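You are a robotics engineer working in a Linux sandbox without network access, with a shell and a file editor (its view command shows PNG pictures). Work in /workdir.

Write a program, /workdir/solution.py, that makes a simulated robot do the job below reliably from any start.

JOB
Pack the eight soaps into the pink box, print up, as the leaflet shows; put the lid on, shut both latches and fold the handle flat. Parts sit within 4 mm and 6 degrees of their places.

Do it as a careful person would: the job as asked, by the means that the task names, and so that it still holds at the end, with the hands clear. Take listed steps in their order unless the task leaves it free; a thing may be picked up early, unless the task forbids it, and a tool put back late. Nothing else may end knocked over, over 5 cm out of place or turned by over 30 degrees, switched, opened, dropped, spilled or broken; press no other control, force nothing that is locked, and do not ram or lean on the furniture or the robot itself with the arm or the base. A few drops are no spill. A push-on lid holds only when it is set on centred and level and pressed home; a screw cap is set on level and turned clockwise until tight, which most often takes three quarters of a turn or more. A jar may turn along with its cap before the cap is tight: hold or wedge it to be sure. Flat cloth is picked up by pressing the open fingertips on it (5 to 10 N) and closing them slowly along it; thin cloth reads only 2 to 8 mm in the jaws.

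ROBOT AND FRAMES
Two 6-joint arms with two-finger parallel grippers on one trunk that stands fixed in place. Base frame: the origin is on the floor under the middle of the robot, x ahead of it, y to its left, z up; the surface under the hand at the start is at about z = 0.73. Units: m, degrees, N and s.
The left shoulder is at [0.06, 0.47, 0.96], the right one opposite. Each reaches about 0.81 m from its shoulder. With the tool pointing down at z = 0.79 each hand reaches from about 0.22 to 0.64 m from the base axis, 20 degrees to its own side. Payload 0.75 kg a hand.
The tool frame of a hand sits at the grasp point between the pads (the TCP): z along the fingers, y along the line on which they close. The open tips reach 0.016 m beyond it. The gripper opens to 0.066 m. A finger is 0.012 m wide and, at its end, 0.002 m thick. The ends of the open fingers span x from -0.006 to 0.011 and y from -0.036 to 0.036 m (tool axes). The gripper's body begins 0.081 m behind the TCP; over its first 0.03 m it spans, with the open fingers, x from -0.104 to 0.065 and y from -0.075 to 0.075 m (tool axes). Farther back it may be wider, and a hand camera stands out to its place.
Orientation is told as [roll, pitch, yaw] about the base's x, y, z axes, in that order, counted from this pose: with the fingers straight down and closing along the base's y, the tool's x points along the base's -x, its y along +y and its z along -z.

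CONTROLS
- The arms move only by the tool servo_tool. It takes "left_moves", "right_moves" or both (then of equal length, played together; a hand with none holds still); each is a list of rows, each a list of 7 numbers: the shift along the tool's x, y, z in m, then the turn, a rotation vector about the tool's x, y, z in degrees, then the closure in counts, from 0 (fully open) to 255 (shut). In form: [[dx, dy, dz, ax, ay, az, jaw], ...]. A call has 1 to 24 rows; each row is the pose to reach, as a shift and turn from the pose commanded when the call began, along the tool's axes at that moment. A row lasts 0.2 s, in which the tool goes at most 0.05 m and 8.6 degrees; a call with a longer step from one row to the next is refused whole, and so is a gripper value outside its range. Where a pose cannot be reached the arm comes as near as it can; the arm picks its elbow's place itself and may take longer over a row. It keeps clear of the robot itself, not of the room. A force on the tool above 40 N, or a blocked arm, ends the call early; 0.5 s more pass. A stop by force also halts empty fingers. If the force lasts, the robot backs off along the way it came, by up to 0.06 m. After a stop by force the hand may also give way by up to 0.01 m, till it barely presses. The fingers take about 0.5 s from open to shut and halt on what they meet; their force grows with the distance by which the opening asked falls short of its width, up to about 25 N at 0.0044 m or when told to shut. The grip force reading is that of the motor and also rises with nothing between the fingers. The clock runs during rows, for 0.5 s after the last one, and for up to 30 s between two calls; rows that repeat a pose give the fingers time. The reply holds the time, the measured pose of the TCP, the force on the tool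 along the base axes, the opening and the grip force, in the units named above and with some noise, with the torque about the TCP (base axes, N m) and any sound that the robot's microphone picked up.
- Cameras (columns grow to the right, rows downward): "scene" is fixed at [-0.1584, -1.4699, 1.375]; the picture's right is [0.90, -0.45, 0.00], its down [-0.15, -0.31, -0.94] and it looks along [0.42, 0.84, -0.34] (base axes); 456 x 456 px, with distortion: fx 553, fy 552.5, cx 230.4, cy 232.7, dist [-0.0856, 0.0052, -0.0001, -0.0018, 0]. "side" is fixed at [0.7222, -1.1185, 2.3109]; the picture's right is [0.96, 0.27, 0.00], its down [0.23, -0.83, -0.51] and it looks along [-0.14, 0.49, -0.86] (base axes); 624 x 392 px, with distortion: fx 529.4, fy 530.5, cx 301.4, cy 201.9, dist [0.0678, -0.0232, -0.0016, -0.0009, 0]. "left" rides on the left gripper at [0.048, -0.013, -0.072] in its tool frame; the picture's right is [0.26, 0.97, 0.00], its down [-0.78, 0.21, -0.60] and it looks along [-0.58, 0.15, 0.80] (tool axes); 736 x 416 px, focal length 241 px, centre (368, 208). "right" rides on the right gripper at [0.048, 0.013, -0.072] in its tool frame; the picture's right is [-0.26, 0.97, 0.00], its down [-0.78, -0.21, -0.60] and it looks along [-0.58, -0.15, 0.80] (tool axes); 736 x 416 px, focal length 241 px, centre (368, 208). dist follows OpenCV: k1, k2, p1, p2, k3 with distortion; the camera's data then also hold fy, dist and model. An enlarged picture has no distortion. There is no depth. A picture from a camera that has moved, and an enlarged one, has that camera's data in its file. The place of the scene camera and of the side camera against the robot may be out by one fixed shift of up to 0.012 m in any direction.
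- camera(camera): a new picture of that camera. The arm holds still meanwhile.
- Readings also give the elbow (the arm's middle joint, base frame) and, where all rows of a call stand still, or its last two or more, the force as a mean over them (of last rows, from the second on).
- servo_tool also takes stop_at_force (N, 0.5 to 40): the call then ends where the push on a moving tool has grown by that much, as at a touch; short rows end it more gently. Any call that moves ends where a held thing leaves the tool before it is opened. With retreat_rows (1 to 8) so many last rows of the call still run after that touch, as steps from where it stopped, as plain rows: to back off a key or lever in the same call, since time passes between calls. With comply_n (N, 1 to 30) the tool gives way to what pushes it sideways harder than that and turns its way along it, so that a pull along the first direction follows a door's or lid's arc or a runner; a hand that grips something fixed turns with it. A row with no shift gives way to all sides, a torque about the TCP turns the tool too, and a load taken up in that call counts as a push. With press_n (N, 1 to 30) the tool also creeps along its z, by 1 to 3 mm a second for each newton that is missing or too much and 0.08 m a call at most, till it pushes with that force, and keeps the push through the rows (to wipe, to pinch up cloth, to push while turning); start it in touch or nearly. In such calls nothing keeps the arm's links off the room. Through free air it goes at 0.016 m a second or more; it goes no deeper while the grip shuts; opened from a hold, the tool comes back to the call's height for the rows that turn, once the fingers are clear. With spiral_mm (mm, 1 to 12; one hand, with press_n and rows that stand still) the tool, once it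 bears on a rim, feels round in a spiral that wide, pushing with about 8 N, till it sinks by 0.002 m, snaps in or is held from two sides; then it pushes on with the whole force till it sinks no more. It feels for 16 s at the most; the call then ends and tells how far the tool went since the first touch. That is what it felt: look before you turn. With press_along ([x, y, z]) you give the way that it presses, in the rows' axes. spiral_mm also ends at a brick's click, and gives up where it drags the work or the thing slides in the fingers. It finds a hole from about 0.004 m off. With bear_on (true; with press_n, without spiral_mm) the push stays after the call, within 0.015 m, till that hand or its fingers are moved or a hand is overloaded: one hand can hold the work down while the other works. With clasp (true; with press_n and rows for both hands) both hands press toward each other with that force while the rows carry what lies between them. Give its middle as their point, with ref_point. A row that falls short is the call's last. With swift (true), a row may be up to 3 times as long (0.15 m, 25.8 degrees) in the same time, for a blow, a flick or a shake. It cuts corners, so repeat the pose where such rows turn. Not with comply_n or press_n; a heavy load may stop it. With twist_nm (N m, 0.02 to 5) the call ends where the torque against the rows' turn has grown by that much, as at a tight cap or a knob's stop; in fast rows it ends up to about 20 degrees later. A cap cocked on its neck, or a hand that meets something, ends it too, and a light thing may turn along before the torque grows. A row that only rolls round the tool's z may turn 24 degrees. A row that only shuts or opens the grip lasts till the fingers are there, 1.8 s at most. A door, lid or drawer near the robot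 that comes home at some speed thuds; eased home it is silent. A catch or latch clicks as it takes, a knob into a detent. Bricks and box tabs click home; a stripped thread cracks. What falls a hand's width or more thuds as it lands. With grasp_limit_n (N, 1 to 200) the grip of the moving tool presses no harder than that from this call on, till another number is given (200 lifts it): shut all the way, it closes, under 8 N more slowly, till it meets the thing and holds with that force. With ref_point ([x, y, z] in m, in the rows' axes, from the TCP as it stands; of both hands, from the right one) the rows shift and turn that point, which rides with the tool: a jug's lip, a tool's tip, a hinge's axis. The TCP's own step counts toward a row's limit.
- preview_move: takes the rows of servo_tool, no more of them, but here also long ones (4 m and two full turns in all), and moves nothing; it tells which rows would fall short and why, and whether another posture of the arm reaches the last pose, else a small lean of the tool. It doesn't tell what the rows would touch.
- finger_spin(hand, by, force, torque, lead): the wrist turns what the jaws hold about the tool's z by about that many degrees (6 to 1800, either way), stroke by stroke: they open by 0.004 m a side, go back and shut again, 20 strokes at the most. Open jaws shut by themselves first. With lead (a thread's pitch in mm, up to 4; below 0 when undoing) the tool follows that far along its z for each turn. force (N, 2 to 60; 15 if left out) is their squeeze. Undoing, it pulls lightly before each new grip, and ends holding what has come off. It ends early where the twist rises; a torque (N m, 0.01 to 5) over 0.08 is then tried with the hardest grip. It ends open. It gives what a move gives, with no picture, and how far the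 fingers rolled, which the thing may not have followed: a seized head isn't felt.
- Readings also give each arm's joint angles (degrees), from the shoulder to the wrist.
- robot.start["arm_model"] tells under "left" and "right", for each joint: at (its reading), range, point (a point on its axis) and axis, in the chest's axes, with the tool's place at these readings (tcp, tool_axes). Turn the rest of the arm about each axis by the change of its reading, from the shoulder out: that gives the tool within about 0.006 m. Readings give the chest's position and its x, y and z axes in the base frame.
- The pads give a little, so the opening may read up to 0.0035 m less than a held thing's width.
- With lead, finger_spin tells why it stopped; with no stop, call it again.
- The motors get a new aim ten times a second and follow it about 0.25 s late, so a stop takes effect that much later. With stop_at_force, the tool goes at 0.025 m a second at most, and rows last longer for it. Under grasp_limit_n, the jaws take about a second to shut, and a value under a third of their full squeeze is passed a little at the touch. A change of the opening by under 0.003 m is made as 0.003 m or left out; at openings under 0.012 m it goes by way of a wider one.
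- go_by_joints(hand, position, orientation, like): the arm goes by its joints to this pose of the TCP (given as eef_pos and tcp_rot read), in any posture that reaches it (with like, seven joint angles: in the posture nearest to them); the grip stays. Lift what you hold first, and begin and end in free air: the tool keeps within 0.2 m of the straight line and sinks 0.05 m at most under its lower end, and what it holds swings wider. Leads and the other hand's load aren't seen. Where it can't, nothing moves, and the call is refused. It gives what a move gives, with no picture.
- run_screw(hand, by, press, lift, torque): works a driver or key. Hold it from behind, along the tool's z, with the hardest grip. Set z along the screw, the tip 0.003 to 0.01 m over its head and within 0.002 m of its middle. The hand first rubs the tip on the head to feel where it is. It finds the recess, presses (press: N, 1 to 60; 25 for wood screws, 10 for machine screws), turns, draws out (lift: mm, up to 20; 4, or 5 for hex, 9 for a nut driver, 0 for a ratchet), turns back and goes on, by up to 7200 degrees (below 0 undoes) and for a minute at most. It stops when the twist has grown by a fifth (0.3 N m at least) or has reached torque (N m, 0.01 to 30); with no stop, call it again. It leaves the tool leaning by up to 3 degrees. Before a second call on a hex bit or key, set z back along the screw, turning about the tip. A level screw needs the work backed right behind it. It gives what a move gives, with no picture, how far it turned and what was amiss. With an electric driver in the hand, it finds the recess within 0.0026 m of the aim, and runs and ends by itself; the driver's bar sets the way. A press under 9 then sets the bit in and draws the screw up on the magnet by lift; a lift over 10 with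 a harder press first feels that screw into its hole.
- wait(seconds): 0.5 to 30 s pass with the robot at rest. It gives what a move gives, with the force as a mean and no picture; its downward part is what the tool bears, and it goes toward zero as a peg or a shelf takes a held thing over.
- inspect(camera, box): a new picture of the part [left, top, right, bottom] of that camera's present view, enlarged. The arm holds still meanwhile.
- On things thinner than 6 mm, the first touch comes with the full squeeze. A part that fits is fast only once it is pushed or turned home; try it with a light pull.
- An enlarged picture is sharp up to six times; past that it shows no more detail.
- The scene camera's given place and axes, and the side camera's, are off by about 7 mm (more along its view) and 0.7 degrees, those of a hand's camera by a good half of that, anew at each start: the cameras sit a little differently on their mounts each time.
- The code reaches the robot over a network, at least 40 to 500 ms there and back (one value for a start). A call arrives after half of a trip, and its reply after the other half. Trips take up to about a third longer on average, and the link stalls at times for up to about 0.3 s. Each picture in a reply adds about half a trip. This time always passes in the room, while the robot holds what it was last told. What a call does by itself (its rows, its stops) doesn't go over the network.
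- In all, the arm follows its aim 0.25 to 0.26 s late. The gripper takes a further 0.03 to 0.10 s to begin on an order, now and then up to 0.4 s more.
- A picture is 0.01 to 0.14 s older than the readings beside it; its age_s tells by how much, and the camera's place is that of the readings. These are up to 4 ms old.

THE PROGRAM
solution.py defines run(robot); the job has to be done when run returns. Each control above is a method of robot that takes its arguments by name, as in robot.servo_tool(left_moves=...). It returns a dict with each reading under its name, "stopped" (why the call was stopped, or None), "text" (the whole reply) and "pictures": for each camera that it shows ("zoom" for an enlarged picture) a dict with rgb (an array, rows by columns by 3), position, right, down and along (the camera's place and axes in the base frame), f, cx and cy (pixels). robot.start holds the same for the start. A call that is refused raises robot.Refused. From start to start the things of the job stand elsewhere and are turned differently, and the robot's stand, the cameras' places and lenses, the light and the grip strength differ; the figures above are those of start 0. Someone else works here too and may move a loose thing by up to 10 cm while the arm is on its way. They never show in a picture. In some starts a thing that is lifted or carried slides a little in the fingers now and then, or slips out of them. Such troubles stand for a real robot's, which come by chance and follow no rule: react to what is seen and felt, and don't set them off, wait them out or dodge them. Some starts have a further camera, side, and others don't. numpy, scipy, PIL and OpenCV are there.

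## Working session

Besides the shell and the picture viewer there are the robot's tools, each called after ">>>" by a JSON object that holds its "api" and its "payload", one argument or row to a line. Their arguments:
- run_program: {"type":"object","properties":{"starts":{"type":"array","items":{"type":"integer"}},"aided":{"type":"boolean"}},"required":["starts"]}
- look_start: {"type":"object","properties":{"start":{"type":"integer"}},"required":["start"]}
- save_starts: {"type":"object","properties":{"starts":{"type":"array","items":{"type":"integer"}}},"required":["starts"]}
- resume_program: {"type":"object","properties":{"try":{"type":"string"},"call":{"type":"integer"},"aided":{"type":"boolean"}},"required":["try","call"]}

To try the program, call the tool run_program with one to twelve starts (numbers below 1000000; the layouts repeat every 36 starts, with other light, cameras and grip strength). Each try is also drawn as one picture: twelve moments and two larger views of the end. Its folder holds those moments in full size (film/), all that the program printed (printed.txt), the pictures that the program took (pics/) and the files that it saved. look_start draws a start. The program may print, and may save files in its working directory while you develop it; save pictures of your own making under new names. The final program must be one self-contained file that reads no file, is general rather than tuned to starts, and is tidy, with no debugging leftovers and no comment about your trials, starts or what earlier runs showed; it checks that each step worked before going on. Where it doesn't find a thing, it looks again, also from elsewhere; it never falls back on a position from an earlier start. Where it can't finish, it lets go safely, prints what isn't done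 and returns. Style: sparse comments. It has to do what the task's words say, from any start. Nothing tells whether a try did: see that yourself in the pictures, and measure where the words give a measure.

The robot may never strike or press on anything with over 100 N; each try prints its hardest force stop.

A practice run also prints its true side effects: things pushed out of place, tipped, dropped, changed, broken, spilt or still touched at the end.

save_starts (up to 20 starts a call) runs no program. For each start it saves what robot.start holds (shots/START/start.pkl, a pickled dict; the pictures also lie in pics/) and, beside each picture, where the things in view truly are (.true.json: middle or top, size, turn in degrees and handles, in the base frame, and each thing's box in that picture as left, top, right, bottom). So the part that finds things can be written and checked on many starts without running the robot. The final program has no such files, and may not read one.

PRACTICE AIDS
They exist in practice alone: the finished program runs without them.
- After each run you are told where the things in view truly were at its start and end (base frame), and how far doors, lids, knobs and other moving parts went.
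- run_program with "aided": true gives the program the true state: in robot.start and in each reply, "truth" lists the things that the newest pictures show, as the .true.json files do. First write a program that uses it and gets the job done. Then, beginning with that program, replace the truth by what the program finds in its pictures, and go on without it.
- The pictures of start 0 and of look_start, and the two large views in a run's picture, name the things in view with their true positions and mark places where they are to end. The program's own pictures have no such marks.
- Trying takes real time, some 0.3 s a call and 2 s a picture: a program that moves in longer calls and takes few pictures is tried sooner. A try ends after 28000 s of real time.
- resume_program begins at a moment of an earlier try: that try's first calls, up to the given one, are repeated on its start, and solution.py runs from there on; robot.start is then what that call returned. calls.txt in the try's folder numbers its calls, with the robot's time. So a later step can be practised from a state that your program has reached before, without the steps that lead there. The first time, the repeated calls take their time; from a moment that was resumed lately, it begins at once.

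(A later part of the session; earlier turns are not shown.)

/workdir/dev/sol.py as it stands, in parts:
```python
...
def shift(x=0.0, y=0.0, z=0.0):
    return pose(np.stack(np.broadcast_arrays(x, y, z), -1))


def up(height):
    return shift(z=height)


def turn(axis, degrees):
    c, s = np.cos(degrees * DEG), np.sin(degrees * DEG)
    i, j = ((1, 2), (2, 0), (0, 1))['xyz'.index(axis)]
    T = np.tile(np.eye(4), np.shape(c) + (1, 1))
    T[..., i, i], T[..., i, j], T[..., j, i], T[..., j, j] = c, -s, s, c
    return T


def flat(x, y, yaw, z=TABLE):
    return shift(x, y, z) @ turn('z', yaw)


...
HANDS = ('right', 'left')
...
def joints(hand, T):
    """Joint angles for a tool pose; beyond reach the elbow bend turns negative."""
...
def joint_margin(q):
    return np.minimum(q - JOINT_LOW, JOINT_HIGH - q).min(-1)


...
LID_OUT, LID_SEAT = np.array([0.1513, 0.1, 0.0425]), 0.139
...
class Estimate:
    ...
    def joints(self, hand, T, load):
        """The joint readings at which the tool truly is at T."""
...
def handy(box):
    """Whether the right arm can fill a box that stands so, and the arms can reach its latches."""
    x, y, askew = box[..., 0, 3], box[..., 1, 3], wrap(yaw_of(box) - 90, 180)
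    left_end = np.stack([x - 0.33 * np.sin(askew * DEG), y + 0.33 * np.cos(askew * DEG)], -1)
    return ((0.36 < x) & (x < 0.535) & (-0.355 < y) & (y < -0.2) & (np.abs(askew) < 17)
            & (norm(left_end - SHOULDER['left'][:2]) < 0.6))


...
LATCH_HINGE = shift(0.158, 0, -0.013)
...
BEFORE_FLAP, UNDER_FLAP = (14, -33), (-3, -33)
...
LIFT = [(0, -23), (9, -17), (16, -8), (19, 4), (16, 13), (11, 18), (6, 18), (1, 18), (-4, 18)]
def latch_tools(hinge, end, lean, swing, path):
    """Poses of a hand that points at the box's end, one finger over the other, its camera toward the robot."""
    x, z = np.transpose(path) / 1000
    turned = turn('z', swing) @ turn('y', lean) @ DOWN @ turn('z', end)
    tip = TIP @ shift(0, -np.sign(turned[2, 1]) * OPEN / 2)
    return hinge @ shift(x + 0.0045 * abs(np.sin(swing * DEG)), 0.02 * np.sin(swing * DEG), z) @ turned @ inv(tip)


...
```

```bash
cd /workdir && cat dev/src/h_handle.py dev/src/i_pack.py | cut -c1-220
```

```text
# ---------------------------------------------------------------- moving things about

def grip_width(thing):
    return SOAP[thing.kind][1] if thing.kind in SOAP else 0.0065


class Handling(Scene):
    def approach(self, thing, hold, height=0.045):
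        """Hovers over a thing until a fresh picture finds it right under the hand."""
        arm = self.take(hold.hand)
        arm.opening = hold.opening
        for _ in range(3):
            planned = self.pose(thing)
            arm.travel(up(height) @ planned @ hold.grip, self.layout())
            if abs(arm.gap - hold.opening) > 0.004:
                arm.fingers(hold.opening)
            view = self.observe(arm)
            if thing not in view.sightings and not (thing.known and self.refresh(view, thing)):
                thing.known = False
                raise Setback(f'the {thing.name} is not where it was')
            change = to_twist(inv(planned) @ self.pose(thing))
            if norm(change[:2]) > 0.02 or abs(change[5]) > 12 * DEG:
                raise Setback(f'the {thing.name} lies elsewhere')
            if norm(change[:2]) < 0.008:
                break
        T = self.pose(thing) @ hold.grip
        if gaps(self.layout(thing), apply(T, hold.points)).min() < 0:
            raise Setback(f'something is in the way at the {thing.name}')
        return arm, T

    def lower(self, arm, T, point=TIP, slack=0.002):
        """Goes down to T; False if something holds the tool up."""
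        arm.line(T, step=0.012)
        for _ in range(3):
            high = arm.miss(T, point)[2]
            if high < slack or high > 0.007:
                break
            arm.line(up(-0.001) @ T)
        return arm.miss(T, point)[2] < slack + 0.002

    def grasp(self, arm, thing, T, lift):
        """Goes down round a thing, shuts the fingers on it and lifts it."""
        top = apply(self.pose(thing), BODY[thing.kind])[:, 2].max()
        above = up(top + 0.007 - apply(T, gripper_points(arm.opening))[:, 2].min()) @ T
        arm.line(above, learn=True)
        arm.settle(above)
        if not self.lower(arm, T):
            raise Setback(f'a finger landed on the {thing.name}')
        opening = arm.opening
        arm.fingers(0)
        if not -0.005 < arm.gap - grip_width(thing) < 0.003:
            arm.fingers(opening)
            raise Setback(f'the fingers missed the {thing.name}')
        arm.held, arm.grasp, thing.packed = thing, inv(arm.tool) @ self.pose(thing), False
        arm.line(up(lift) @ arm.tool, step=0.012)
        self.check_held(arm)

    def pick(self, thing, hold):
        arm, T = self.approach(thing, hold)
        self.grasp(arm, thing, T, 0.04)
        return arm

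    def check_held(self, arm):
        """Looks at what the hand holds, and at what else is in view."""
        for _ in range(2):
            view = self.observe(arm)
            if view.grasp is not None:
                return view
        raise Setback(f'the {arm.held.name} is not seen in the fingers')

    def release(self, arm, height=0.045):
        thing, T = arm.held, arm.tool @ arm.grasp
        arm.fingers(OPEN if thing.kind in SOAP else 0.04)
        arm.held = None
        self.estimate.put(thing, T, doubt=(0.004, 0.004, 3))
        arm.line(up(height) @ arm.tool, step=0.015)

    def set_down(self, arm, goal):
        arm.travel(up(0.035) @ goal @ inv(arm.grasp), self.layout())
        self.observe(arm)
        self.lower(arm, up(-0.0005) @ goal @ inv(arm.grasp), arm.grasp)
        arm.held.z = arm.held.table_z
        self.release(arm)

    def put_aside(self, arm):
        """Sets what the hand holds down on the nearest free place."""
        thing, layout, here = arm.held, self.layout(), arm.tool @ arm.grasp
        planner = Planner(self.estimate, layout, self.front)
        goals = planner.places(thing, np.arange(0.27, 0.62, 0.03), np.arange(-0.75, 0.35, 0.03),
                               yaw_of(here) + np.arange(-90, 91, 45))
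        cost, blocked = planner.holding(Hold('carry', arm.hand, inv(arm.grasp), 0), goals[:, None], layout)
        room = gaps(layout, apply(goals, BODY[thing.kind])).min(1)
        cost += norm(goals[:, :2, 3] - here[:2, 3]) + 2 * ramp(-room, -0.04, -0.01) + 10 * (blocked.any(1) | (room < 0.01))
        if cost.min() > 10:
            raise Setback(f'no free place for the {thing.name}')
        self.set_down(arm, goals[cost.argmin()])

    def carry(self, move):
        self.set_down(self.pick(move.thing, move.hold), move.goal)

    def slide(self, move):
        """Pinches the box's rim and slides the box along the table."""
        hold = move.hold
        arm, T = self.approach(self.box, hold)
        arm.line(up(0.02) @ T, learn=True)
        arm.settle(up(0.02) @ T, across=0.0015)
        self.lower(arm, T)
        arm.fingers(0)
        before = self.pose(self.box)
        grip = inv(before) @ arm.tool
        try:
            if not 0.006 < arm.gap < 0.02:
                raise Setback('the fingers missed the rim')
            arm.line(*between(before, move.goal, np.linspace(0.25, 1, 4)) @ grip, step=0.015)
        finally:
            self.estimate.put(self.box, arm.tool @ inv(grip), doubt=(0.01, 0.01, 5))
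            self.box_moved(before)
            arm.fingers(hold.opening)
        arm.line(HOVER @ arm.tool)
        self.look_in_box(arm)

    def drag(self, move):
        """Presses the fingertips on a thing and draws it along the table."""
        thing, hold = move.thing, move.hold
        arm, T = self.approach(thing, hold, 0.035)
        arm.line(up(-0.02) @ T, step=0.01)
        arm.line(up(-0.02) @ move.goal @ hold.grip, step=0.01)
        self.estimate.put(thing, arm.tool @ inv(hold.grip), doubt=(0.02, 0.02, 15))
        arm.line(HOVER @ move.goal @ hold.grip)
        self.observe(arm)

    def make(self, move):
        print('move', move.thing.kind, move.hold.how, move.hold.hand, self.pose(move.thing)[:2, 3].round(3), move.goal[:2, 3].round(3), yaw_of(move.goal).round())  # DEBUG
        {'carry': self.carry, 'slide': self.slide, 'drag': self.drag}[move.hold.how](move)

    def planner(self):
        self.search([thing for thing in self.loose() if not thing.known])
        return Planner(self.estimate, self.layout(), self.front)

    def fetch(self, kind, holds):
        """Gets a thing of this kind into the right hand, making room and handing it over as needed."""
        for _ in range(10):
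            planner = self.planner()
            move = planner.toward_pick([thing for thing in self.loose() if thing.kind == kind], holds, [self.box])
            if not move:
                break
            if move.goal is None:
                return self.pick(move.thing, move.hold)
            self.make(move)
        raise Setback(f'no {NAMES[kind]} comes within reach')

    def look_in_box(self, arm, distance=0.22):
        box = self.pose(self.box)
        yaw = wrap(yaw_of(box) - 90, 180) + 15
        return self.look_at(arm, box[:3, 3] + [0, 0, BOX_HEIGHT], distance, [yaw], (-10, 0, 10, 20), (-0.08, -0.27, 1))

    def back_off(self, arm):
        """Draws the hand straight up from between things."""
        points = apply(arm.tool, arm.points())
        near = gaps({self.box: self.pose(self.box)}, points)[0] < 0.01
        rise = TABLE + (BOX_HEIGHT + 0.025 if near else 0.07) - points[:, 2].min()
        if rise > 0.005:
            arm.go([arm.raised(arm.q, part * rise) for part in (0.33, 0.67, 1)], learn=False)

    def recover(self):
        """Frees both hands after a setback."""
        for arm in self.arms.values():
            thing = arm.held
            if thing:
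                arm.fingers(0)
                if arm.gap < max(grip_width(thing) - 0.008, 0.0015):
                    self.estimate.put(thing, arm.tool @ arm.grasp, thing.table_z)
                    arm.held, thing.known = None, False
            self.back_off(arm)
            if arm.held:
                self.observe(arm)
                self.put_aside(arm)


# ---------------------------------------------------------------- packing

SLOT_PITCH = 0.071
SLOTS = [('red', -1), ('red', 1), ('green', 0)] * 2 + [('cream', -1), ('cream', 1)]


def slot_pose(index):
    """Where a soap belongs, in the box's frame."""
    column = SLOTS[index][1]
    top = BOX_FLOOR + sum(SOAP[kind][2] for kind, other in SLOTS[:index + 1] if other == column)
    return shift(column * SLOT_PITCH, 0, top) @ turn('z', 90)


def slot_grip(index):
    """In the first layer the hand leans, so that its cameras clear the rim and the walls."""
    return grip_pose(15, 0.016, 0.013) if index < 2 else grip_pose(9, 0.007, 0.013) if index == 2 else grip_pose(0, 0, 0.015)


def rocked(kind, roll, pitch):
    """A soap tipped about its middle and raised to stand on its lowest edge."""
    middle = up(-SOAP[kind][2] / 2)
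    T = turn('y', pitch) @ turn('x', roll)
    half = SOAP[kind] / 2 - 0.003
    return up(np.abs(T[..., 2, :3]) @ half - half[2]) @ middle @ T @ inv(middle)


def handy(box):
    """Whether the right arm can fill a box that stands so, and the arms can reach its latches."""
    x, y, askew = box[..., 0, 3], box[..., 1, 3], wrap(yaw_of(box) - 90, 180)
    left_end = np.stack([x - 0.33 * np.sin(askew * DEG), y + 0.33 * np.cos(askew * DEG)], -1)
    return ((0.36 < x) & (x < 0.535) & (-0.355 < y) & (y < -0.2) & (np.abs(askew) < 17)
            & (norm(left_end - SHOULDER['left'][:2]) < 0.6))


class Packing(Handling):
    def __init__(self, robot):
        super().__init__(robot)
        self.filled, self.tries = {}, [0] * len(SLOTS)

    def station_box(self):
        """Brings the box to where both arms can work on it, its long side toward the robot."""
        for _ in range(14):
            planner = self.planner()
            soaps = [soap for soap in self.loose() if soap.kind in SOAP]
            if handy(self.pose(self.box)) and (self.filled or not any(
                    planner.stranded(soap, self.box, self.pose(self.box)) for soap in soaps)):
                return
            goals = planner.places(self.box, np.arange(0.38, 0.53, 0.02), np.arange(-0.34, -0.21, 0.02),
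                                   [80, 90, 100, -80, -90, -100])
            goals = goals[handy(shift(0.015, -0.012) @ goals)]
            cost = 12 * norm(goals[:, :2, 3] - [0.44, -0.27]) + np.abs(wrap(yaw_of(goals) - 93, 180)) / 20
            move = planner.toward_box_place(self.box, goals, cost)
            if not move:
                break
            self.make(move)
        raise Setback('no room for the box')

    def placing_pose(self, arm, index):
        """The tool's pose that sets the held soap in its slot, as level as the walls allow."""
        kind, box = arm.held.kind, self.pose(self.box)
        slot = max((slot_pose(index) @ turn('z', flip) for flip in (0, 180)),
                   key=lambda T: -(box @ T @ inv(arm.grasp))[0, 0])
        angles = grid(np.arange(-18.0, 19), np.arange(-6.0, 7, 2))
        tools = slot @ rocked(kind, *angles.T) @ inv(arm.grasp)
        room = wall_gap(apply(tools, gripper_points(OPEN)))
        best = (np.abs(angles) @ [1, 3] + 4000 * np.maximum(0.0045 - room, 0)).argmin()
        print('placing', index, angles[best], room[best].round(4))  # DEBUG
        if room[best] < 0.0005:
            raise Setback(f'the {arm.held.name} sits badly in the fingers')
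        return box @ tools[best]

    def set_in(self, arm, index):
        """Lowers the held soap into its slot and lets go."""
        soap, top = arm.held, TABLE + slot_pose(index)[2, 3]
        middle = up(-SOAP[soap.kind][2] / 2)
        T = self.placing_pose(arm, index)
        rise = min((arm.tool @ arm.grasp)[2, 3], TABLE + BOX_HEIGHT + 0.025 + SOAP[soap.kind][2]) - top
        arm.line(up(rise) @ T, up(0.011) @ T, learn=True)
        for _ in range(3):
            grasp = arm.grasp
            arm.settle(up(0.003) @ T, grasp @ middle, 0.0007, 0.002)
            self.check_held(arm)
            if (np.abs(to_twist(inv(grasp) @ arm.grasp)) > spread(0.0008, 1.5)).any():
                T = self.placing_pose(arm, index)
            miss = arm.miss(T, arm.grasp @ middle)
            print('settled', (miss * 1000).round(1), arm.force)  # DEBUG
            if norm(miss[:2]) < 0.0016 and miss[2] < 0.006:
                break
        if miss[2] > 0.008:
            raise Setback(f'the {soap.name} does not go down')
        soap.z, soap.packed, self.filled[index] = top, True, soap
        self.tries[index] += 1
        held = arm.tool @ arm.grasp
        self.release(arm, TABLE + BOX_HEIGHT + 0.04 - top)
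        self.estimate.put(soap, flat(*(held @ middle)[:2, 3], yaw_of(held)), doubt=(0.004, 0.004, 3))

    def misfit(self, index):
        """How far a packed soap lies from its slot, as a part of what the job allows."""
        off = inv(self.pose(self.box) @ slot_pose(index)) @ self.pose(self.filled[index])
        return max(norm(off[:2, 3]) / 0.004, abs(wrap(yaw_of(off), 180)) / 6)

    def regrip(self, soap):
        """Takes hold of a soap in the box again."""
        arm, box, here = self.take('right'), self.pose(self.box), self.pose(soap)
        here = here @ turn('z', 180 * (here[0, 0] < 0))
        choices = grid(np.arange(-20, 21, 2), np.arange(0, 25, 3), np.arange(-0.01, 0.031, 0.005))
        roll, tilt, offset = choices.T
        tools = (here @ shift(offset, 0, -0.009 - 0.033 * np.abs(np.sin(roll * DEG)))
                 @ turn('x', roll) @ turn('y', -tilt) @ DOWN @ inv(TIP))
        points = apply(tools, gripper_points(OPEN))
        room = wall_gap(apply(inv(box), points))
        others = {other: self.pose(other) for other in self.soaps if other.packed and other is not soap}
        if others:
            room = np.minimum(room, gaps(others, points).min(1) + 0.002)
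        best = (np.abs(choices) @ [1, 0.3, 200] + 4000 * np.maximum(0.004 - room, 0)).argmin()
        print('regrip', choices[best], room[best])  # DEBUG
        if room[best] < 0:
            raise Setback(f'the fingers have no room at the {soap.name}')
        arm.opening = OPEN
        arm.travel(up(TABLE + BOX_HEIGHT + 0.04 - soap.z) @ tools[best], self.layout())
        self.grasp(arm, soap, tools[best], 0.012)
        return arm

    def pack_next(self):
        """Sets the next soap in, or one that is out of place again, and looks at the result."""
        index = self.unfinished_slots()[0]
        if index in self.filled:
            arm = self.regrip(self.filled[index])
            del self.filled[index]
        else:
            self.station_box()
            arm = self.fetch(SLOTS[index][0], either_way('carry', ['right'], [(slot_grip(index), 1)]))
            expected = self.pose(self.box)
            view = self.look_in_box(arm, 0.19)
            if self.box not in view.sightings or norm((self.pose(self.box) - expected)[:2, 3]) > 0.015:
                self.box.known = False
                raise Setback('the box is not where it was')
        self.set_in(arm, index)
        view = self.look_in_box(arm)
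        soap = self.filled[index]
        off = inv(slot_pose(index)) @ inv(self.pose(self.box)) @ self.pose(soap)  # DEBUG
        print('PACKED', index, soap in view.sightings, self.box in view.sightings, (off[:2, 3] * 1000).round(1), wrap(yaw_of(off), 180).round(1), 'true', true_off(self, index))  # DEBUG

    def unfinished_slots(self):
        def uncovered(index):
            return not any(other > index and SLOTS[other][1] == SLOTS[index][1] for other in self.filled)

        askew = [index for index in self.filled if uncovered(index) and self.tries[index] < 5
                 and self.misfit(index) > 0.55 + 0.07 * self.tries[index]]
        return askew + [index for index in range(len(SLOTS)) if index not in self.filled]
```

```bash
cd /workdir && cat dev/src/j_close.py dev/src/k_run.py dev/dbg.py dev/r1.py dev/build.py dev/t_plan.py | cut -c1-220
```

```text
# ---------------------------------------------------------------- lid, latches and handle

LATCH_HINGE = shift(0.158, 0, -0.013)
HANDLE_HINGE, HANDLE_RADIUS = up(0.018), 0.0345
HANDLE = np.array([[side * x, 0, r] for side in (1, -1) for x, r in (
    (0.005, 0.0345), (0.015, 0.0345), (0.025, 0.0345), (0.035, 0.0338), (0.043, 0.031), (0.05, 0.026),
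    (0.054, 0.019), (0.053, 0.012))])


# The lower fingertip's ways round a latch's hinge, in mm outward and up. Its pad first drags the hanging
# flap out by its end, then gets under it, lifts it and tips it toward the lid.
BEFORE_FLAP, UNDER_FLAP = (14, -33), (-3, -33)
DRAG_OUT = [(-3, -24), (7, -22), (16, -17), (22, -25), BEFORE_FLAP]
LIFT = [(0, -23), (9, -17), (16, -8), (19, 4), (16, 13), (11, 18), (6, 18), (1, 18), (-4, 18)]


def latch_tools(hinge, end, lean, swing, path):
    """Poses of a hand that points at the box's end, one finger over the other, its camera toward the robot."""
    x, z = np.transpose(path) / 1000
    turned = turn('z', swing) @ turn('y', lean) @ DOWN @ turn('z', end)
    tip = TIP @ shift(0, -np.sign(turned[2, 1]) * OPEN / 2)
    return hinge @ shift(x + 0.0045 * abs(np.sin(swing * DEG)), 0.02 * np.sin(swing * DEG), z) @ turned @ inv(tip)


def handle_angle(view, lid):
    """How far the handle leans from upright toward the lid's y: where the picture is bluer than on both sides."""
    angles = np.arange(-94.0, 95)
    bar = view.project(apply(lid @ HANDLE_HINGE @ turn('x', -angles), HANDLE))
    along = np.concatenate([np.gradient(half, axis=1) for half in np.split(bar, 2, 1)], 1)
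    across = unit(along)[..., ::-1] * [1, -1] * view.f / norm(lid[:3, 3])
    blue = blur(blueness(view.rgb), 0.8)
    inner = np.mean([sample(blue, bar + k * across) for k in (-0.0015, 0, 0.0015)], 0)
    outer = np.mean([sample(blue, bar + k * across) for k in (-0.007, 0.007)], 0)
    score = (np.clip(inner - outer, -0.01, 0.04) * (sample(view.free, bar) > 0.99)).mean(1)
    print('handle score', score.max().round(4))  # DEBUG
    return angles[score.argmax()] if score.max() > 0.01 else None


def latch_looks_shut(view, lid):
    """Whether the grey lip of the latch toward the lid's x reaches in over the lid's white tab."""
    ys = np.linspace(-0.022, 0.022, 12)
    lip, white = (view.project(apply(lid @ LATCH_HINGE, grid(xs, ys, [0.0275]))) for xs in ([0, 0.0015], [-0.007, -0.009]))
    shown = (sample(view.free, lip) > 0.99) & (sample(view.free, white) > 0.99)
    print('lip', shown.sum(), np.median(brighter(sample(view.rgb, white), sample(view.rgb, lip))[shown]).round(3), np.median((blueness(sample(view.rgb, lip)) - blueness(sample(view.rgb, white)))[shown]).round(3))  # DEBU
    return shown.sum() > 5 and np.median(brighter(sample(view.rgb, white), sample(view.rgb, lip))[shown]) > 0.13


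class Closing(Packing):
    def __init__(self, robot):
        super().__init__(robot)
        self.open_ends, self.folded = [-90, 90], False

    def lid_frame(self, end=90):
        """The lid's pose with x toward the robot's left (90) or right (-90)."""
        lid = up(LID_SEAT) @ self.pose(self.box)
        return lid @ turn('z', 180 * (lid[1, 0] * end < 0))

    def put_lid(self):
        self.station_box()
        arm = self.take('right')
        if self.box not in self.look_in_box(arm).sightings:
            self.box.known = False
            raise Setback('the box is not where it was')
        arm = self.fetch('lid', LID_HOLDS)
        seat = max((self.pose(self.box) @ flat(0, 0, flip, LID_SEAT) for flip in (0, 180)),
                   key=lambda T: joint_margin(arm.joints_for(up(0.045) @ T @ inv(arm.grasp))))
        seat = inv(self.pose(self.box)) @ seat

        def over(height):
            return up(height) @ self.pose(self.box) @ seat @ inv(arm.grasp)

        arm.travel(over(0.045), self.layout())
        self.check_held(arm)
        arm.line(over(0.022), learn=True)
        arm.settle(over(0.015), arm.grasp)
        self.check_held(arm)
        arm.settle(over(0.013), arm.grasp)
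        self.lower(arm, over(-0.003), arm.grasp, 0.004)
        self.check_held(arm)
        lid = inv(self.pose(self.box)) @ arm.tool @ arm.grasp
        print('lid', (lid[:3, 3] * 1000).round(1), tilt_of(lid), arm.force)  # DEBUG
        if lid[2, 3] > LID_SEAT + 0.004:
            self.box.known = False
            raise Setback('the lid does not go down')
        self.lid.packed = True
        self.release(arm, 0.06)
        arm.opening = OPEN
        self.lid.packed = self.box in self.look_in_box(arm, 0.25).sightings
        if not self.lid.packed:
            self.lid.z = TABLE + BOX_HEIGHT
            raise Setback('the lid is not seen on its seat')

    def see_closed(self, view, end=90):
        """The lid's frame as this picture's camera sees it."""
        if self.box not in view.sightings:
            self.box.known = False
            raise Setback('the box is not where it was')
        return view.sightings[self.box].T @ inv(self.pose(self.box)) @ self.lid_frame(end)

    def look_close(self, arm):
        """The arm's errors are little known where it points level, so each picture may shift it."""
        self.estimate.doubt_arm(arm.hand, spread(0.003, 0.4))
        a = inv(self.pose(self.box)) @ arm.tool @ TIP  # DEBUG
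        view = self.observe(arm)
        print('surprise', round(self.estimate.surprise), ((inv(self.pose(self.box)) @ arm.tool @ TIP - a)[:3, 3] * 1000).round(1))  # DEBUG
        return view

    def line_up(self, end):
        """Brings an arm before a latch; gives the arm, its poses along a path and a place to look from."""
        self.search([self.box])
        others = self.layout(self.box, self.lid)
        for swing, lean, hand in itertools.product((0, 10, -10, 20, -20, 30, -30, 42, -42), (88, 80), HANDS):
            def tools(*path):
                return latch_tools(self.lid_frame(end) @ LATCH_HINGE, end, lean, swing, path)

            def place(height):
                return up(height) @ tools(UNDER_FLAP)[0] @ shift(0.03, 0, -0.075)

            way = np.concatenate([[place(0.11), place(0)], tools(UNDER_FLAP, *LIFT)])
            q = self.arms[hand].joints_for(way)
            if joint_margin(q).min() > 3 and q[:, 2].min() > 20 and gaps(others, apply(way, gripper_points(OPEN))).min() > 0.015:
                arm = self.take(hand)
                arm.opening = OPEN
                for height in (0.11, 0):
                    arm.travel(place(height), self.layout())
                    self.see_closed(self.look_close(arm))
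                print('stroke', hand, swing, lean, q[2])  # DEBUG
                return arm, tools, place(0.11)
        raise Setback('a latch is out of reach')

    def stroke_latch(self, end):
        """Gives whether the latch clicked, and whether it looks shut."""
        arm, tools, place = self.line_up(end)
        def say(tag, p):  # DEBUG
            LOG.append(dict(n=arm.robot.n + 1, hand=arm.hand, cam=arm.tool @ arm.mount, mount=arm.mount, gap=arm.gap, q=arm.q, load=0, balance=arm.balance, poses=[(0, self.pose(self.box))]))  # DEBUG
            arm.picture(); print(tag, p, (self.lid_frame(end)[:3, :3].T @ arm.miss(tools(p)[0]) * 1000).round(1), arm.force, (arm.command - arm.q).round(1), angles(arm))  # DEBUG
        for point in ((24, -44), (20, -24), BEFORE_FLAP):
            arm.line(*tools(point), learn=True)
        self.look_close(arm)
        arm.clicked = False
        for way in (DRAG_OUT, LIFT):
            for point in (BEFORE_FLAP, UNDER_FLAP):
                arm.settle(tools(point)[0], across=0.002, upright=0.002, tries=3)
                say('at', point)  # DEBUG
            for point in way:
                arm.line(*tools(point), step=0.008)
                say('at', point)  # DEBUG
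                if arm.clicked or norm(arm.miss(tools(point)[0])) > 0.009:
                    break
        arm.line(shift(*0.025 * self.lid_frame(end)[:3, 0]) @ arm.tool, place)
        self.estimate.loosen(self.box, (0.003, 0.003, 1))
        shut = latch_looks_shut(view := self.look_close(arm), self.see_closed(view, end))
        print('latch', arm.clicked, shut, angles(arm))  # DEBUG
        return arm.clicked, shut

    def shut_latch(self):
        clicked, shut = self.stroke_latch(self.open_ends[0])
        if not (shut and (clicked or self.stroke_latch(self.open_ends[0])[1])):
            raise Setback('a latch has not shut')
        self.open_ends.pop(0)

    def see_handle(self):
        self.search([self.box])
        arm, lid = self.take('right'), self.lid_frame()
        arm.opening = 0.03
        view = self.look_at(arm, lid[:3, 3] + [0, 0, 0.02], 0.28, yaw_of(lid) - np.array([40, 50]), (36, 28), (0, -0.45, 1))
        angle = handle_angle(view, self.see_closed(view))
        print('handle', angle, angles(arm))  # DEBUG
        if angle is None:
            raise Setback('the handle is not seen')
        return arm, angle

    def push_handle(self, arm, side, path, settle=False):
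        """Leads both fingertips along a path: mm toward one side of the handle's hinge and over it."""
        hinge, path = self.lid_frame() @ HANDLE_HINGE, np.array(path) / 1000
        for tilt in (0, 8, 16, 24):
            tools = hinge @ shift(0, side * path[:, 0], path[:, 1]) @ turn('z', -90) @ grip_pose(tilt, 0, 0)
            if arm.joints_for(tools)[:, 2].min() > 17:
                break
        arm.travel(up(0.03) @ tools[0], self.layout())
        arm.line(tools[0], learn=True)
        arm.settle(tools[0], across=0.001, upright=0.002)
        arm.line(*tools[1:], step=0.008)
        print('pushed', (arm.miss(tools[-1]) * 1000).round(1), arm.force)  # DEBUG
        arm.line(up(0.03) @ shift(*(tools[-2] - tools[-1])[:3, 3] / 2) @ tools[-1])

    def fold_handle(self):
        """The handle folds to one side only; a light nudge tells which."""
        arm, angle = self.see_handle()
        for nudge, side in itertools.product((7, 11), (-1, 1)):
            if abs(angle) < 5:
                self.push_handle(arm, side, [(-14, 28), (nudge - 7, 28)])
                angle = self.see_handle()[1]
        if abs(angle) < 5:
            raise Setback('the handle does not give')
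        side = np.sign(angle)
        if abs(angle) < 45:
            self.push_handle(arm, side, [(-14, 28), (0, 27), (12, 21), (22, 12)])
            angle = self.see_handle()[1]
        for depth in (0, -4, -8):
            if 45 <= abs(angle) < 84:
                reach, height = 34.5 * np.sin(abs(angle) * DEG), 34.5 * np.cos(angle * DEG)
                self.push_handle(arm, side, [(reach, height + 12), (33, height / 2), (34, depth)])
                angle = self.see_handle()[1]
        if abs(angle) < 84:
            raise Setback('the handle is not flat')
        self.folded = True


# ---------------------------------------------------------------- the job

class Job(Closing):
    def steps(self):
        """Each step's name, whether it is still to do, and the action that works on it."""
        return (('finding the things', not self.surveyed, self.survey),
                ('packing the soaps', not self.lid.packed and bool(self.unfinished_slots()), self.pack_next),
                ('putting the lid on', not self.lid.packed, self.put_lid),
                ('shutting the latches', bool(self.open_ends), self.shut_latch),
                ('folding the handle', not self.folded, self.fold_handle))

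    def attempt(self, action):
        try:
            action()
            return True
        except (Setback, self.robot.Refused) as setback:
            print('Setback:', setback)
            return False

    def work(self):
        setbacks = 0
        while setbacks < 6:
            actions = [action for _, to_do, action in self.steps() if to_do]
            if not actions:
                break
            if self.attempt(actions[0]):
                setbacks = 0
                checkpoint(self)  # DEBUG
            else:
                setbacks += 1
                any(self.attempt(self.recover) for _ in range(3))
        for arm in self.arms.values():
            self.attempt(lambda: arm.travel(PARKED[arm.hand], self.layout()))
        left = [name for name, to_do, _ in self.steps() if to_do]
        print('Not done: ' + ', '.join(left) if left else 'The box is packed and shut.')


def run(robot):
    Job(robot).work()
import pickle, time, traceback
np.set_printoptions(suppress=True, precision=4, linewidth=170)
LOG = []
class Spy:
    def __init__(s, r): s.r, s.start, s.Refused, s.n, s.truth = r, r.start, r.Refused, 0, {}
    def __getattr__(s, k):
        def f(**kw):
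            rep = getattr(s.r, k)(**kw); s.n += 1
            for l in rep['text'].split('\n'):
                if any(w in l.lower() for w in ('reach', 'sound', 'hear', 'stopped', 'click', 'thud', 'slip', 'left the')): print(f'   [{s.n}] !', l[:200])
            if rep.get('truth') and k == 'camera': s.truth = rep['truth']
            return rep
        return f
def report(job):
    for t in job.things + [job.leaflet]: print('  ', t.kind, t.known, job.estimate.x[t.slots].round(3), end=';')
    print()
_obs = Scene.observe
def observe(self, arm):
    v = _obs(self, arm)
    LOG.append(dict(n=arm.robot.n, hand=arm.hand, q=v.q, load=v.load, gap=arm.gap, mount=v.mount, balance=arm.balance, grasp=v.grasp, cam=self.camera(v), truth=arm.robot.truth,
                    poses=[(t.kind, self.pose(t), t.known) for t in self.things], seen=[(self.things.index(t), s.T, s.information, s.match, s.seen) for t, s in v.sightings.items()]))
    print(f'   [{arm.robot.n}] {arm.hand[0]} sees', ' '.join(f'{t.kind[0]}{s.match:.2f}' for t, s in v.sightings.items()), 'lost:' + ''.join(t.kind[0] for t in self.things if t.found and not t.known) if any(t.found and n
          '' if not arm.held else 'NOT IN HAND' if v.grasp is None else f'tip in {arm.held.kind} {((inv(v.grasp) @ TIP)[:3, 3] * 1000).round(1)} {Rotation.from_matrix((inv(v.grasp) @ inv(DOWN))[:3, :3]).as_euler("xyz", d
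    return v
Scene.observe = observe
GO = []
_go = Arm.go
def go(self, way, step=0.02, learn=True):
    q0, c0 = self.q, self.command
    _go(self, way, step, learn)
    GO.append(dict(n=self.robot.n, hand=self.hand, q0=q0, c0=c0, way=np.array(way), command=self.command, q=self.q, load=self.load, learn=learn, step=step, force=self.force))
Arm.go = go
def guarded(f):
    def run(robot):
        try: f(Spy(robot))
        except Exception: print(traceback.format_exc()[-900:])
        pickle.dump(LOG, open('log.pkl', 'wb')); pickle.dump(GO, open('go.pkl', 'wb'))
    return run
def true_off(job, index):
    tr = job.arms['right'].robot.truth
    if not tr: return None
    tr = tr if isinstance(tr, list) else tr.get('things', tr)
    mid = lambda t: np.array(t['centre'])
    yaw = lambda t: t['yaw']
    try:
        b = [t for t in tr if t['name'] == 'storage box'][0]
        B = flat(*mid(b)[:2], yaw(b)); B = B @ turn('z', 180 * ((inv(B) @ job.pose(job.box))[0, 0] < 0))
        S = B @ slot_pose(index); c = (S @ up(-SOAP[SLOTS[index][0]][2] / 2))[:3, 3]
        s = min((t for t in tr if t['name'] == 'soap pack'), key=lambda t: norm(mid(t) - c))
        return (S[:3, :3].T @ (mid(s) - c) * 1000).round(1), round(wrap(yaw(s) - yaw_of(S), 180), 1)
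    except Exception as e: return repr(e)
def resumed(robot, path=None):
    st = dict(robot.wait(seconds=0.5))
    if path:
        import sys, types
        class U(pickle.Unpickler):
            def find_class(s, m, n): return globals()[n] if n in ('Job', 'Arm', 'Thing', 'Estimate', 'Scene') else super().find_class(m, n)
        job = Job.__new__(Job); job.__dict__ = U(open(path, 'rb')).load()
        job.pose = job.estimate.pose; job.robot = robot
        for t in job.things + [job.leaflet]: t.name = NAMES[t.kind]; t.__dict__.setdefault('lean', np.eye(4))
        for k, v in dict(surveyed=True, open_ends=[-90, 90], folded=False, tries=[0] * 8).items(): job.__dict__.setdefault(k, v)
        for a in job.arms.values(): a.robot = robot; a.clicked = False; a.read(st); a.__dict__.setdefault('learnt_at', a.q)
        return job
    st['pictures'] = {h: robot.camera(camera=h)['pictures'][h] for h in HANDS}
    robot.start = st
    return Job(robot)
def save(job, name='state.pkl'):
    import sys, types
    m = sys.modules.setdefault(Job.__module__, types.ModuleType(Job.__module__))
    for c in (Job, Arm, Thing, Estimate): setattr(m, c.__name__, c)
    rs = [a.robot for a in job.arms.values()]
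    for a in job.arms.values(): a.robot = None
    pickle.dump({k: v for k, v in job.__dict__.items() if k not in ('pose', 'robot')}, open(name, 'wb'))
    for a, r in zip(job.arms.values(), rs): a.robot = r
def zoom(job, arm, point, k=4):
    v = arm.picture() if False else None
    cam = arm.tool @ arm.mount; P = apply(inv(cam), [point])[0]; u = P[:2] / P[2] * 241.3 + [368, 208]
    w, h = 368 / k, 208 / k; u = np.clip(u, [w, h], [736 - w, 416 - h])
    p = arm.robot.inspect(camera=arm.hand, box=[int(x) for x in (u[0] - w, u[1] - h, u[0] + w, u[1] + h)])['pictures']['zoom']
    LOG.append(dict(n=arm.robot.n, hand=arm.hand, cam=cam, zoom=(p['f'], p['cx'], p['cy']), poses=[(t.kind, job.pose(t), t.known) for t in job.things], q=arm.q, zaxes=camera_place(p), given=forward(arm.hand, arm.q) @ arm
    print('zoom', arm.robot.n)
def angles(arm):
    tr = arm.robot.truth; tr = tr if isinstance(tr, list) else tr.get('things', [])
    return [(t['name'].split()[-2][0] + t['name'].split()[-1][0], t['now']) for t in tr if 'now' in t] + [t['centre'][:2] + [t['yaw']] for t in tr if t['name'] == 'storage box']
def checkpoint(job):
    n = job.robot.n; save(job, f's{n}.pkl'); print('-- checkpoint', n, 'cpu', round(time.process_time()), 'wall', round(time.time() - T0))
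T0 = time.time()
@guarded
def run(robot):
    Job(robot).work()
import sys,os,textwrap,base64
os.chdir('/workdir')
def prints():
    s='# Grey pictures of the printed faces, 1 mm a pixel (JPEG).\nPRINT_PICTURES = {\n'
    for k in('red','green','cream'):
        t=base64.b64encode(open(f'dev/print_{k}.jpg','rb').read()).decode()
        s+=f"    '{k}': (\n"+''.join(f"        '{t[i:i+108]}'\n" for i in range(0,len(t),108))+'    ),\n'
    return s+'}\n\n'
def source(*extra):
    fs=sorted(os.listdir('dev/src')); fs=[f for f in fs if f.endswith('.py')]
    s=open('dev/src/'+fs[0]).read()+prints()+''.join(open('dev/src/'+f).read() for f in fs[1:])
    return s.rstrip()+'\n'+''.join('\n\n'+open(e).read() for e in extra)
if __name__=='__main__':
    open('solution.py','w').write(source(*sys.argv[1:])); open('dev/sol.py','w').write(source())
import sys,pickle,time; sys.path[:0]=['/workdir/dev','/workdir']
from sol import *; from layouts import truth
KIND={35:'red',44:'green',30:'cream'}
def world(s):
    E=Estimate(); L={}
    for t in truth(s):
        k={'soap pack':KIND.get(round(t.get('size',[0,0,0])[2]*1000)),'storage box':'box','soap box lid':'lid'}.get(t['name'])
        if k: th=E.new_thing(k); L[th]=flat(t['centre'][0]+.008,t['centre'][1],t['yaw'],th.z)
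    front=min(apply(T,BODY[t.kind][:20] if t.kind=='box' else BODY[t.kind])[:,0].min() for t,T in L.items())
    back=max(apply(T,BODY[t.kind])[:,0].max() for t,T in L.items() if T[1,3]>-.1)
    L[E.new_thing('leaflet')]=flat(back+.012,.16,0)@LEANING
    return E,L,front
if __name__=='__main__':
  for s in map(int,sys.argv[1:]):
    E,L,front=world(s); box=[t for t in L if t.kind=='box'][0]; log=[]; t0=time.time()
    def do(m):
        log.append(f'{m.thing.kind[0]}:{m.hold.how[0]}{m.hold.hand[0].upper()}'+(f'({m.goal[0,3]:.2f},{m.goal[1,3]:.2f},{yaw_of(m.goal):.0f})' if m.thing.kind in('box','lid') else '')); L[m.thing]=m.goal
    ok=True
    for i in range(10):
        P=Planner(E,L,front); g=P.places(box,np.arange(.38,.53,.02),np.arange(-.34,-.21,.02),[80,90,100,-80,-90,-100])
        m=P.toward_box_place(box,g,12*norm(g[:,:2,3]-[.45,-.28])+np.abs(wrap(yaw_of(g)-90,180))/20)
        if m is None: ok=False; log.append('NOBOX'); break
        do(m)
        if m.thing is box and abs(wrap(yaw_of(m.goal)-90,180))<11 and np.abs(g-m.goal).max((1,2)).min()<1e-6: break
    else: ok=False
    for k,grip in [('red',(15,.016,.013))]*2+[('green',(9,.007,.013))]+[(k,(0,0,.015)) for k in('red','red','green','cream','cream')]:
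        if not ok: break
        for i in range(8):
            m=Planner(E,L,front).toward_pick([t for t in L if t.kind==k],either_way('carry',['right'],[(grip_pose(*grip),1)]),[box])
            if m is None: ok=False; log.append('NO'+k); break
            if m.goal is None: log.append(k.upper()[0]+'!'); del L[m.thing]; break
            do(m)
        else: ok=False
    print(s,ok,f'{time.time()-t0:.0f}s',' '.join(log),flush=True)
```

```bash
cd /workdir && nproc && free -g | head -2 && cat dev/t_latch2.py dev/sub.py && ls runs && cat runs/012_start0/printed.txt | grep -v sees | head -60 | cut -c1-200
```

```text
2
               total        used        free      shared  buff/cache   available
Mem:               3           0           3           0           0           3
from lg import *
sys.path.insert(0,'.'); from layouts import truth
R=[]
for s in range(36):
    T=truth(s); b=[t for t in T if t['name']=='storage box'][0]; B=flat(*b['centre'][:2],b['yaw'])
    for t in T:
        if 'latch' in t['name']:
            R.append(np.r_[[np.abs(apply(inv(B),[p])[0])[[0,2]] for p in (t['pivot'],t['centre'],t['handles'][0])]].ravel())
print(np.mean(R,0)*1000,len(R))
# lip geometry from one picture, with the camera placed by known points
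L=load('014')
from scipy.optimize import least_squares
obs={16:{'lipa':(117/2.2+170,402/2.2),'lipb':(402/2.2+170,62/2.2),'rootb':(467/2.2+170,85/2.2),'roota':(178/2.2+170,410/2.2),'pa':(252,277),'pb':(437,136),'bar':(678/2.2+170,322/2.2),'tab':(637/2.2+170,470/2.2),'cheek':(590/2.2+170,190/2.2),'wall':(745/2.2+170,52/2.2)},
     20:{'lipa':(50/2.2+190,298/2.2),'lipb':(592/2.2+190,76/2.2),'rootb':(600/2.2+190,115/2.2),'roota':(80/2.2+190,328/2.2),'pa':(216,257),'pb':(532,148),'bar':(835/2.2+190,385/2.2),'tab':(808/2.2+190,512/2.2),'cheek':(767/2.2+190,255/2.2),'wall':(715/2.2+190,183/2.2)}}
box=L[20]['poses'][0][1]; B=flat(*box[:2,3],wrap(yaw_of(box)-90,180)-90)
def pts(p):
    return {'lipa':(p[0],p[1],p[2]),'lipb':(p[0],-p[1],p[2]),'roota':(p[3],p[1],p[4]),'rootb':(p[3],-p[1],p[4]),'pa':(157.3,p[5],126),'pb':(157.3,-p[5],126),'bar':(160,-45.3,136.5),'tab':(160.5,-p[6],p[7]),'cheek':(p[8],-p[9],p[10]),'wall':(115.7+21.3*p[11]/150,-p[9]-1,p[11])}
def res(x):
    r=[]
    for k,n in enumerate(obs):
        e=L[n]; C=shift(-.018)@inv(B)@e['cam']@inv(e['given'])@e['zaxes']@from_twist(x[12+6*k:18+6*k]*spread(.001,1)); f,cx,cy=e['zoom']
        for name,u in obs[n].items():
            P=apply(inv(C),[np.array(pts(x)[name])/1000])[0]; r+=list(P[:2]/P[2]*f+[cx,cy]-u)
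    return np.r_[r,x[12:]*np.tile([.1]*3+[.7]*3,2)]
s=least_squares(res,np.r_[162,29,98,152,100,39,37,146,160,42,120,105,np.zeros(12)]); print(s.x.round(1),np.abs(s.fun).max())
def sub(p, *pairs):
    p='/workdir/dev/'+p; s=open(p).read()
    for a,b in pairs:
        assert s.count(a)==1,(p,a,s.count(a)); s=s.replace(a,b)
    open(p,'w').write(s)
def span(p,a,b,new):
    p='/workdir/dev/'+p; s=open(p).read(); i=s.index(a); j=s.index(b,i) if b else len(s)
    open(p,'w').write(s[:i]+new+s[j:])
002_start1
004_start0
005_start0
006_start0
007_start16
007_start20
007_start4
008_start4
009_start0
010_start4
011_start4
012_start0
012_start1
013_start4
014_start4
015_start4
016_start4
017_start4
018_start4
019_start4
020_start4
   box True [  0.611  -0.229 317.026];   lid True [ 0.489 -0.557  7.51 ];   red True [  0.463   0.054 -78.497];   red True [  0.34    0.068 -72.288];   red True [  0.614   0.05  -75.078];   red True [
move box slide right [ 0.611 -0.229] [ 0.46 -0.28] -90.0
box seen (np.float64(0.8222222222222222), np.float64(0.3))
placing 0 [-11.   0.] 0.0055
settled [2.  0.8 2.7] [-0.6 -0.5 -0.6]
settled [0.2 0.5 1.8] [-0.2 -0.8 -0.5]
PACKED 0 True [2.  2.1] 1.0 true (array([ 2. ,  1. , -0.5]), np.float64(1.0))
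move red carry left [0.334 0.206] [0.334 0.046] 79.0
box seen (np.float64(0.8125), np.float64(0.32))
placing 1 [-12.   0.] 0.0044
settled [ 0.4 -0.1  3.2] [-0.1  0.6 -0.3]
PACKED 1 True [-0.1 -2.8] 0.2 true (array([ 0. , -3. , -0.5]), np.float64(0.0))
move green carry left [0.531 0.232] [0.33 0.06] 90.0
Traceback (most recent call last):
  File "solution.py", line 1604, in run
    try: f(Spy(robot))
         ~^^^^^^^^^^^^
  File "solution.py", line 1629, in run
    job.pack(i)
    ~~~~~~~~^^^
  File "solution.py", line 1562, in pack
    arm = self.fetch(index)
  File "solution.py", line 1512, in fetch
    return self.pick(move.thing, move.hold)
           ~~~~~~~~~^^^^^^^^^^^^^^^^^^^^^^^
  File "solution.py", line 1395, in pick
    arm, T = self.approach(thing, hold)
             ~~~~~~~~~~~~~^^^^^^^^^^^^^
  File "solution.py", line 1376, in approach
    raise Setback(f'the {thing.kind} lies elsewhere')
<run_path>.Setback: the green lies elsewhere
```

```bash
cd /workdir && python dev/build.py dev/dbg.py dev/r1.py && cat > dev/t25.py <<'E'
import sys; sys.path[:0]=['/workdir/dev','/workdir']
from sol import *
def best(B,end):
    lid=up(LID_SEAT)@B; lid=lid@turn('z',180*(lid[1,0]*end<0))
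    for swing,lean,hand in itertools.product((0,10,-10,20,-20,30,-30,42,-42),(88,80),HANDS):
        tools=lambda *path: latch_tools(lid@LATCH_HINGE,end,lean,swing,path)
        place=lambda h: up(h)@tools(UNDER_FLAP)[0]@shift(0.03,0,-0.075)
        way=np.concatenate([[place(.11),place(0)],tools(UNDER_FLAP,*LIFT)])
        q=joints(hand,way)
        if joint_margin(q).min()>5 and q[:,2].min()>24: return f'{hand[0]}{swing:+3d}'
    return ' -- '
for yaw in (80,90,97,105):
    print('yaw',yaw)
    for y in np.arange(-.2,-.37,-.02):
        print(f'{y:.2f}',' | '.join(best(flat(x,y,yaw),90)+' '+best(flat(x,y,yaw),-90)+('*' if handy(flat(x,y,yaw)) else ' ') for x in np.arange(.36,.55,.03)))
E
python dev/t25.py
```

```text
yaw 80
-0.20 l +0 r +0  | l +0 r +0  | l +0 r +0  | l +0 r +0  | l+10 r +0  | l+20 r +0  | l+20 r +0 
-0.22 l +0 r +0  | l +0 r +0* | l +0 r +0* | l+10 r +0* | l+10 r +0  | l+20 r +0  | l+30 r +0 
-0.24 l +0 r +0  | l +0 r +0* | l +0 r +0* | l+10 r +0* | l+20 r +0  | l+20 r +0  | l+30 r +0 
-0.26 l +0 r +0  | l +0 r +0* | l+10 r +0* | l+10 r +0  | l+20 r +0  | l+30 r +0  | l+42 r +0 
-0.28 l +0 r +0  | l +0 r +0* | l+10 r +0* | l+20 r +0  | l+20 r +0  | l+30 r +0  |  --  r +0 
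-0.30 l +0 r +0  | l+10 r +0* | l+10 r +0  | l+20 r +0  | l+30 r +0  |  --  r +0  |  --  r +0 
-0.32 l+10 r +0  | l+10 r +0  | l+20 r +0  | l+30 r +0  |  --  r +0  |  --  r +0  |  --  r +0 
-0.34 l+10 r +0  | l+20 r +0  | l+30 r +0  |  --  r +0  |  --  r +0  |  --  r +0  |  --  r +0 
-0.36 l+20 r +0  |  --  r +0  | r+42 r +0  | r+42 r +0  | r+42 r +0  |  --  r +0  |  --  r +0 
yaw 90
-0.20 l +0 r +0  | l +0 r +0  | l +0 r +0  | l +0 r +0  | l +0 r +0  | l +0 r +0  | l+10 r +0 
-0.22 l +0 r +0  | l +0 r +0* | l +0 r +0* | l +0 r +0* | l +0 r +0* | l +0 r +0* | l+10 r +0 
-0.24 l +0 r +0  | l +0 r +0* | l +0 r +0* | l +0 r +0* | l +0 r +0* | l+10 r +0* | l+20 r +0 
-0.26 l +0 r +0  | l +0 r +0* | l +0 r +0* | l +0 r +0* | l +0 r +0* | l+10 r +0  | l+20 r +0 
-0.28 l +0 r +0  | l +0 r +0* | l +0 r +0* | l +0 r +0* | l+10 r +0* | l+20 r +0  | l+30 r +0 
-0.30 l +0 r +0  | l +0 r +0* | l +0 r +0* | l+10 r +0* | l+10 r +0  | l+20 r +0  |  --  r +0 
-0.32 l +0 r +0  | l +0 r +0* | l +0 r +0* | l+10 r +0  | l+20 r +0  | r+42 r +0  |  --  r +0 
-0.34 l +0 r +0  | l +0 r +0* | l+10 r +0  | l+20 r +0  | r+42 r +0  | r+42 r +0  | r+42 r +0 
-0.36 l +0 r-10  | l+10 r-10  | l+20 r-10  | r+42 r-10  | r+30 r-10  | r+42 r-10  | r+42 r-10 
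yaw 97
-0.20 l +0 r +0  | l +0 r +0  | l +0 r +0  | l +0 r +0  | l +0 r +0  | l +0 r +0  | l +0 r +0 
-0.22 l +0 r +0  | l +0 r +0* | l +0 r +0* | l +0 r +0* | l +0 r +0* | l +0 r +0* | l +0 r +0 
-0.24 l +0 r +0  | l +0 r +0* | l +0 r +0* | l +0 r +0* | l +0 r +0* | l +0 r +0* | l +0 r +0 
-0.26 l +0 r +0  | l +0 r +0* | l +0 r +0* | l +0 r +0* | l +0 r +0* | l +0 r +0* | l+10 r +0 
-0.28 l +0 r +0  | l +0 r +0* | l +0 r +0* | l +0 r +0* | l +0 r +0* | l+10 r +0* | l+10 r +0 
-0.30 l +0 r +0  | l +0 r +0* | l +0 r +0* | l +0 r +0* | l +0 r-10* | l+10 r-10  | l+20 r-10 
-0.32 l +0 r-10  | l +0 r-10* | l +0 r-10* | l +0 r-10* | l+10 r-10* | r+30 r-10  | r+42 r-10 
-0.34 l +0 r-10  | l +0 r-10* | l +0 r-10* | l+10 r-10* | r+30 r-10  | r+30 r-10  | r+30 r-10 
-0.36 l +0 r-10  | l +0 r-10  | l+10 r-10  | r+30 r-10  | r+30 r-10  | r+30 r-10  | r+30 r-10 
yaw 105
-0.20 l +0 r +0  | l +0 r +0  | l +0 r +0  | l +0 r +0  | l +0 r +0  | l +0 r +0  | l +0 r-10 
-0.22 l +0 r +0  | l +0 r +0* | l +0 r +0* | l +0 r +0* | l +0 r +0* | l +0 r-10* | l +0 r-10 
-0.24 l +0 r +0  | l +0 r +0* | l +0 r +0* | l +0 r +0* | l +0 r-10* | l +0 r-10* | l +0 r-10 
-0.26 l-10 r +0  | l +0 r-10* | l +0 r-10* | l +0 r-10* | l +0 r-10* | l +0 r-10* | l +0 r-10 
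-0.28 l-10 r-10  | l +0 r-10* | l +0 r-10* | l +0 r-10* | l +0 r-10* | l +0 r-10* | l +0 r-10 
-0.30 l-10 r-10  | l +0 r-10* | l +0 r-10* | l +0 r-10* | l +0 r-10* | l +0 r-10* | l+10 r-20 
-0.32 l-10 r-10  | l +0 r-10* | l +0 r-10* | l +0 r-20* | l +0 r-20* | r+20 r-20* | r+30 r-20 
-0.34 l-10 r-20  | l +0 r-20* | l +0 r-20* | l +0 r-20* | r+20 r-20* | r+20 r-20  | r+20 r-20 
-0.36 l-10 r-20  | l +0 r-20  | l +0 r-20  | r+20 r-20  | r+20 r-20  | r+20 r-20  | r+20 r-20 
```

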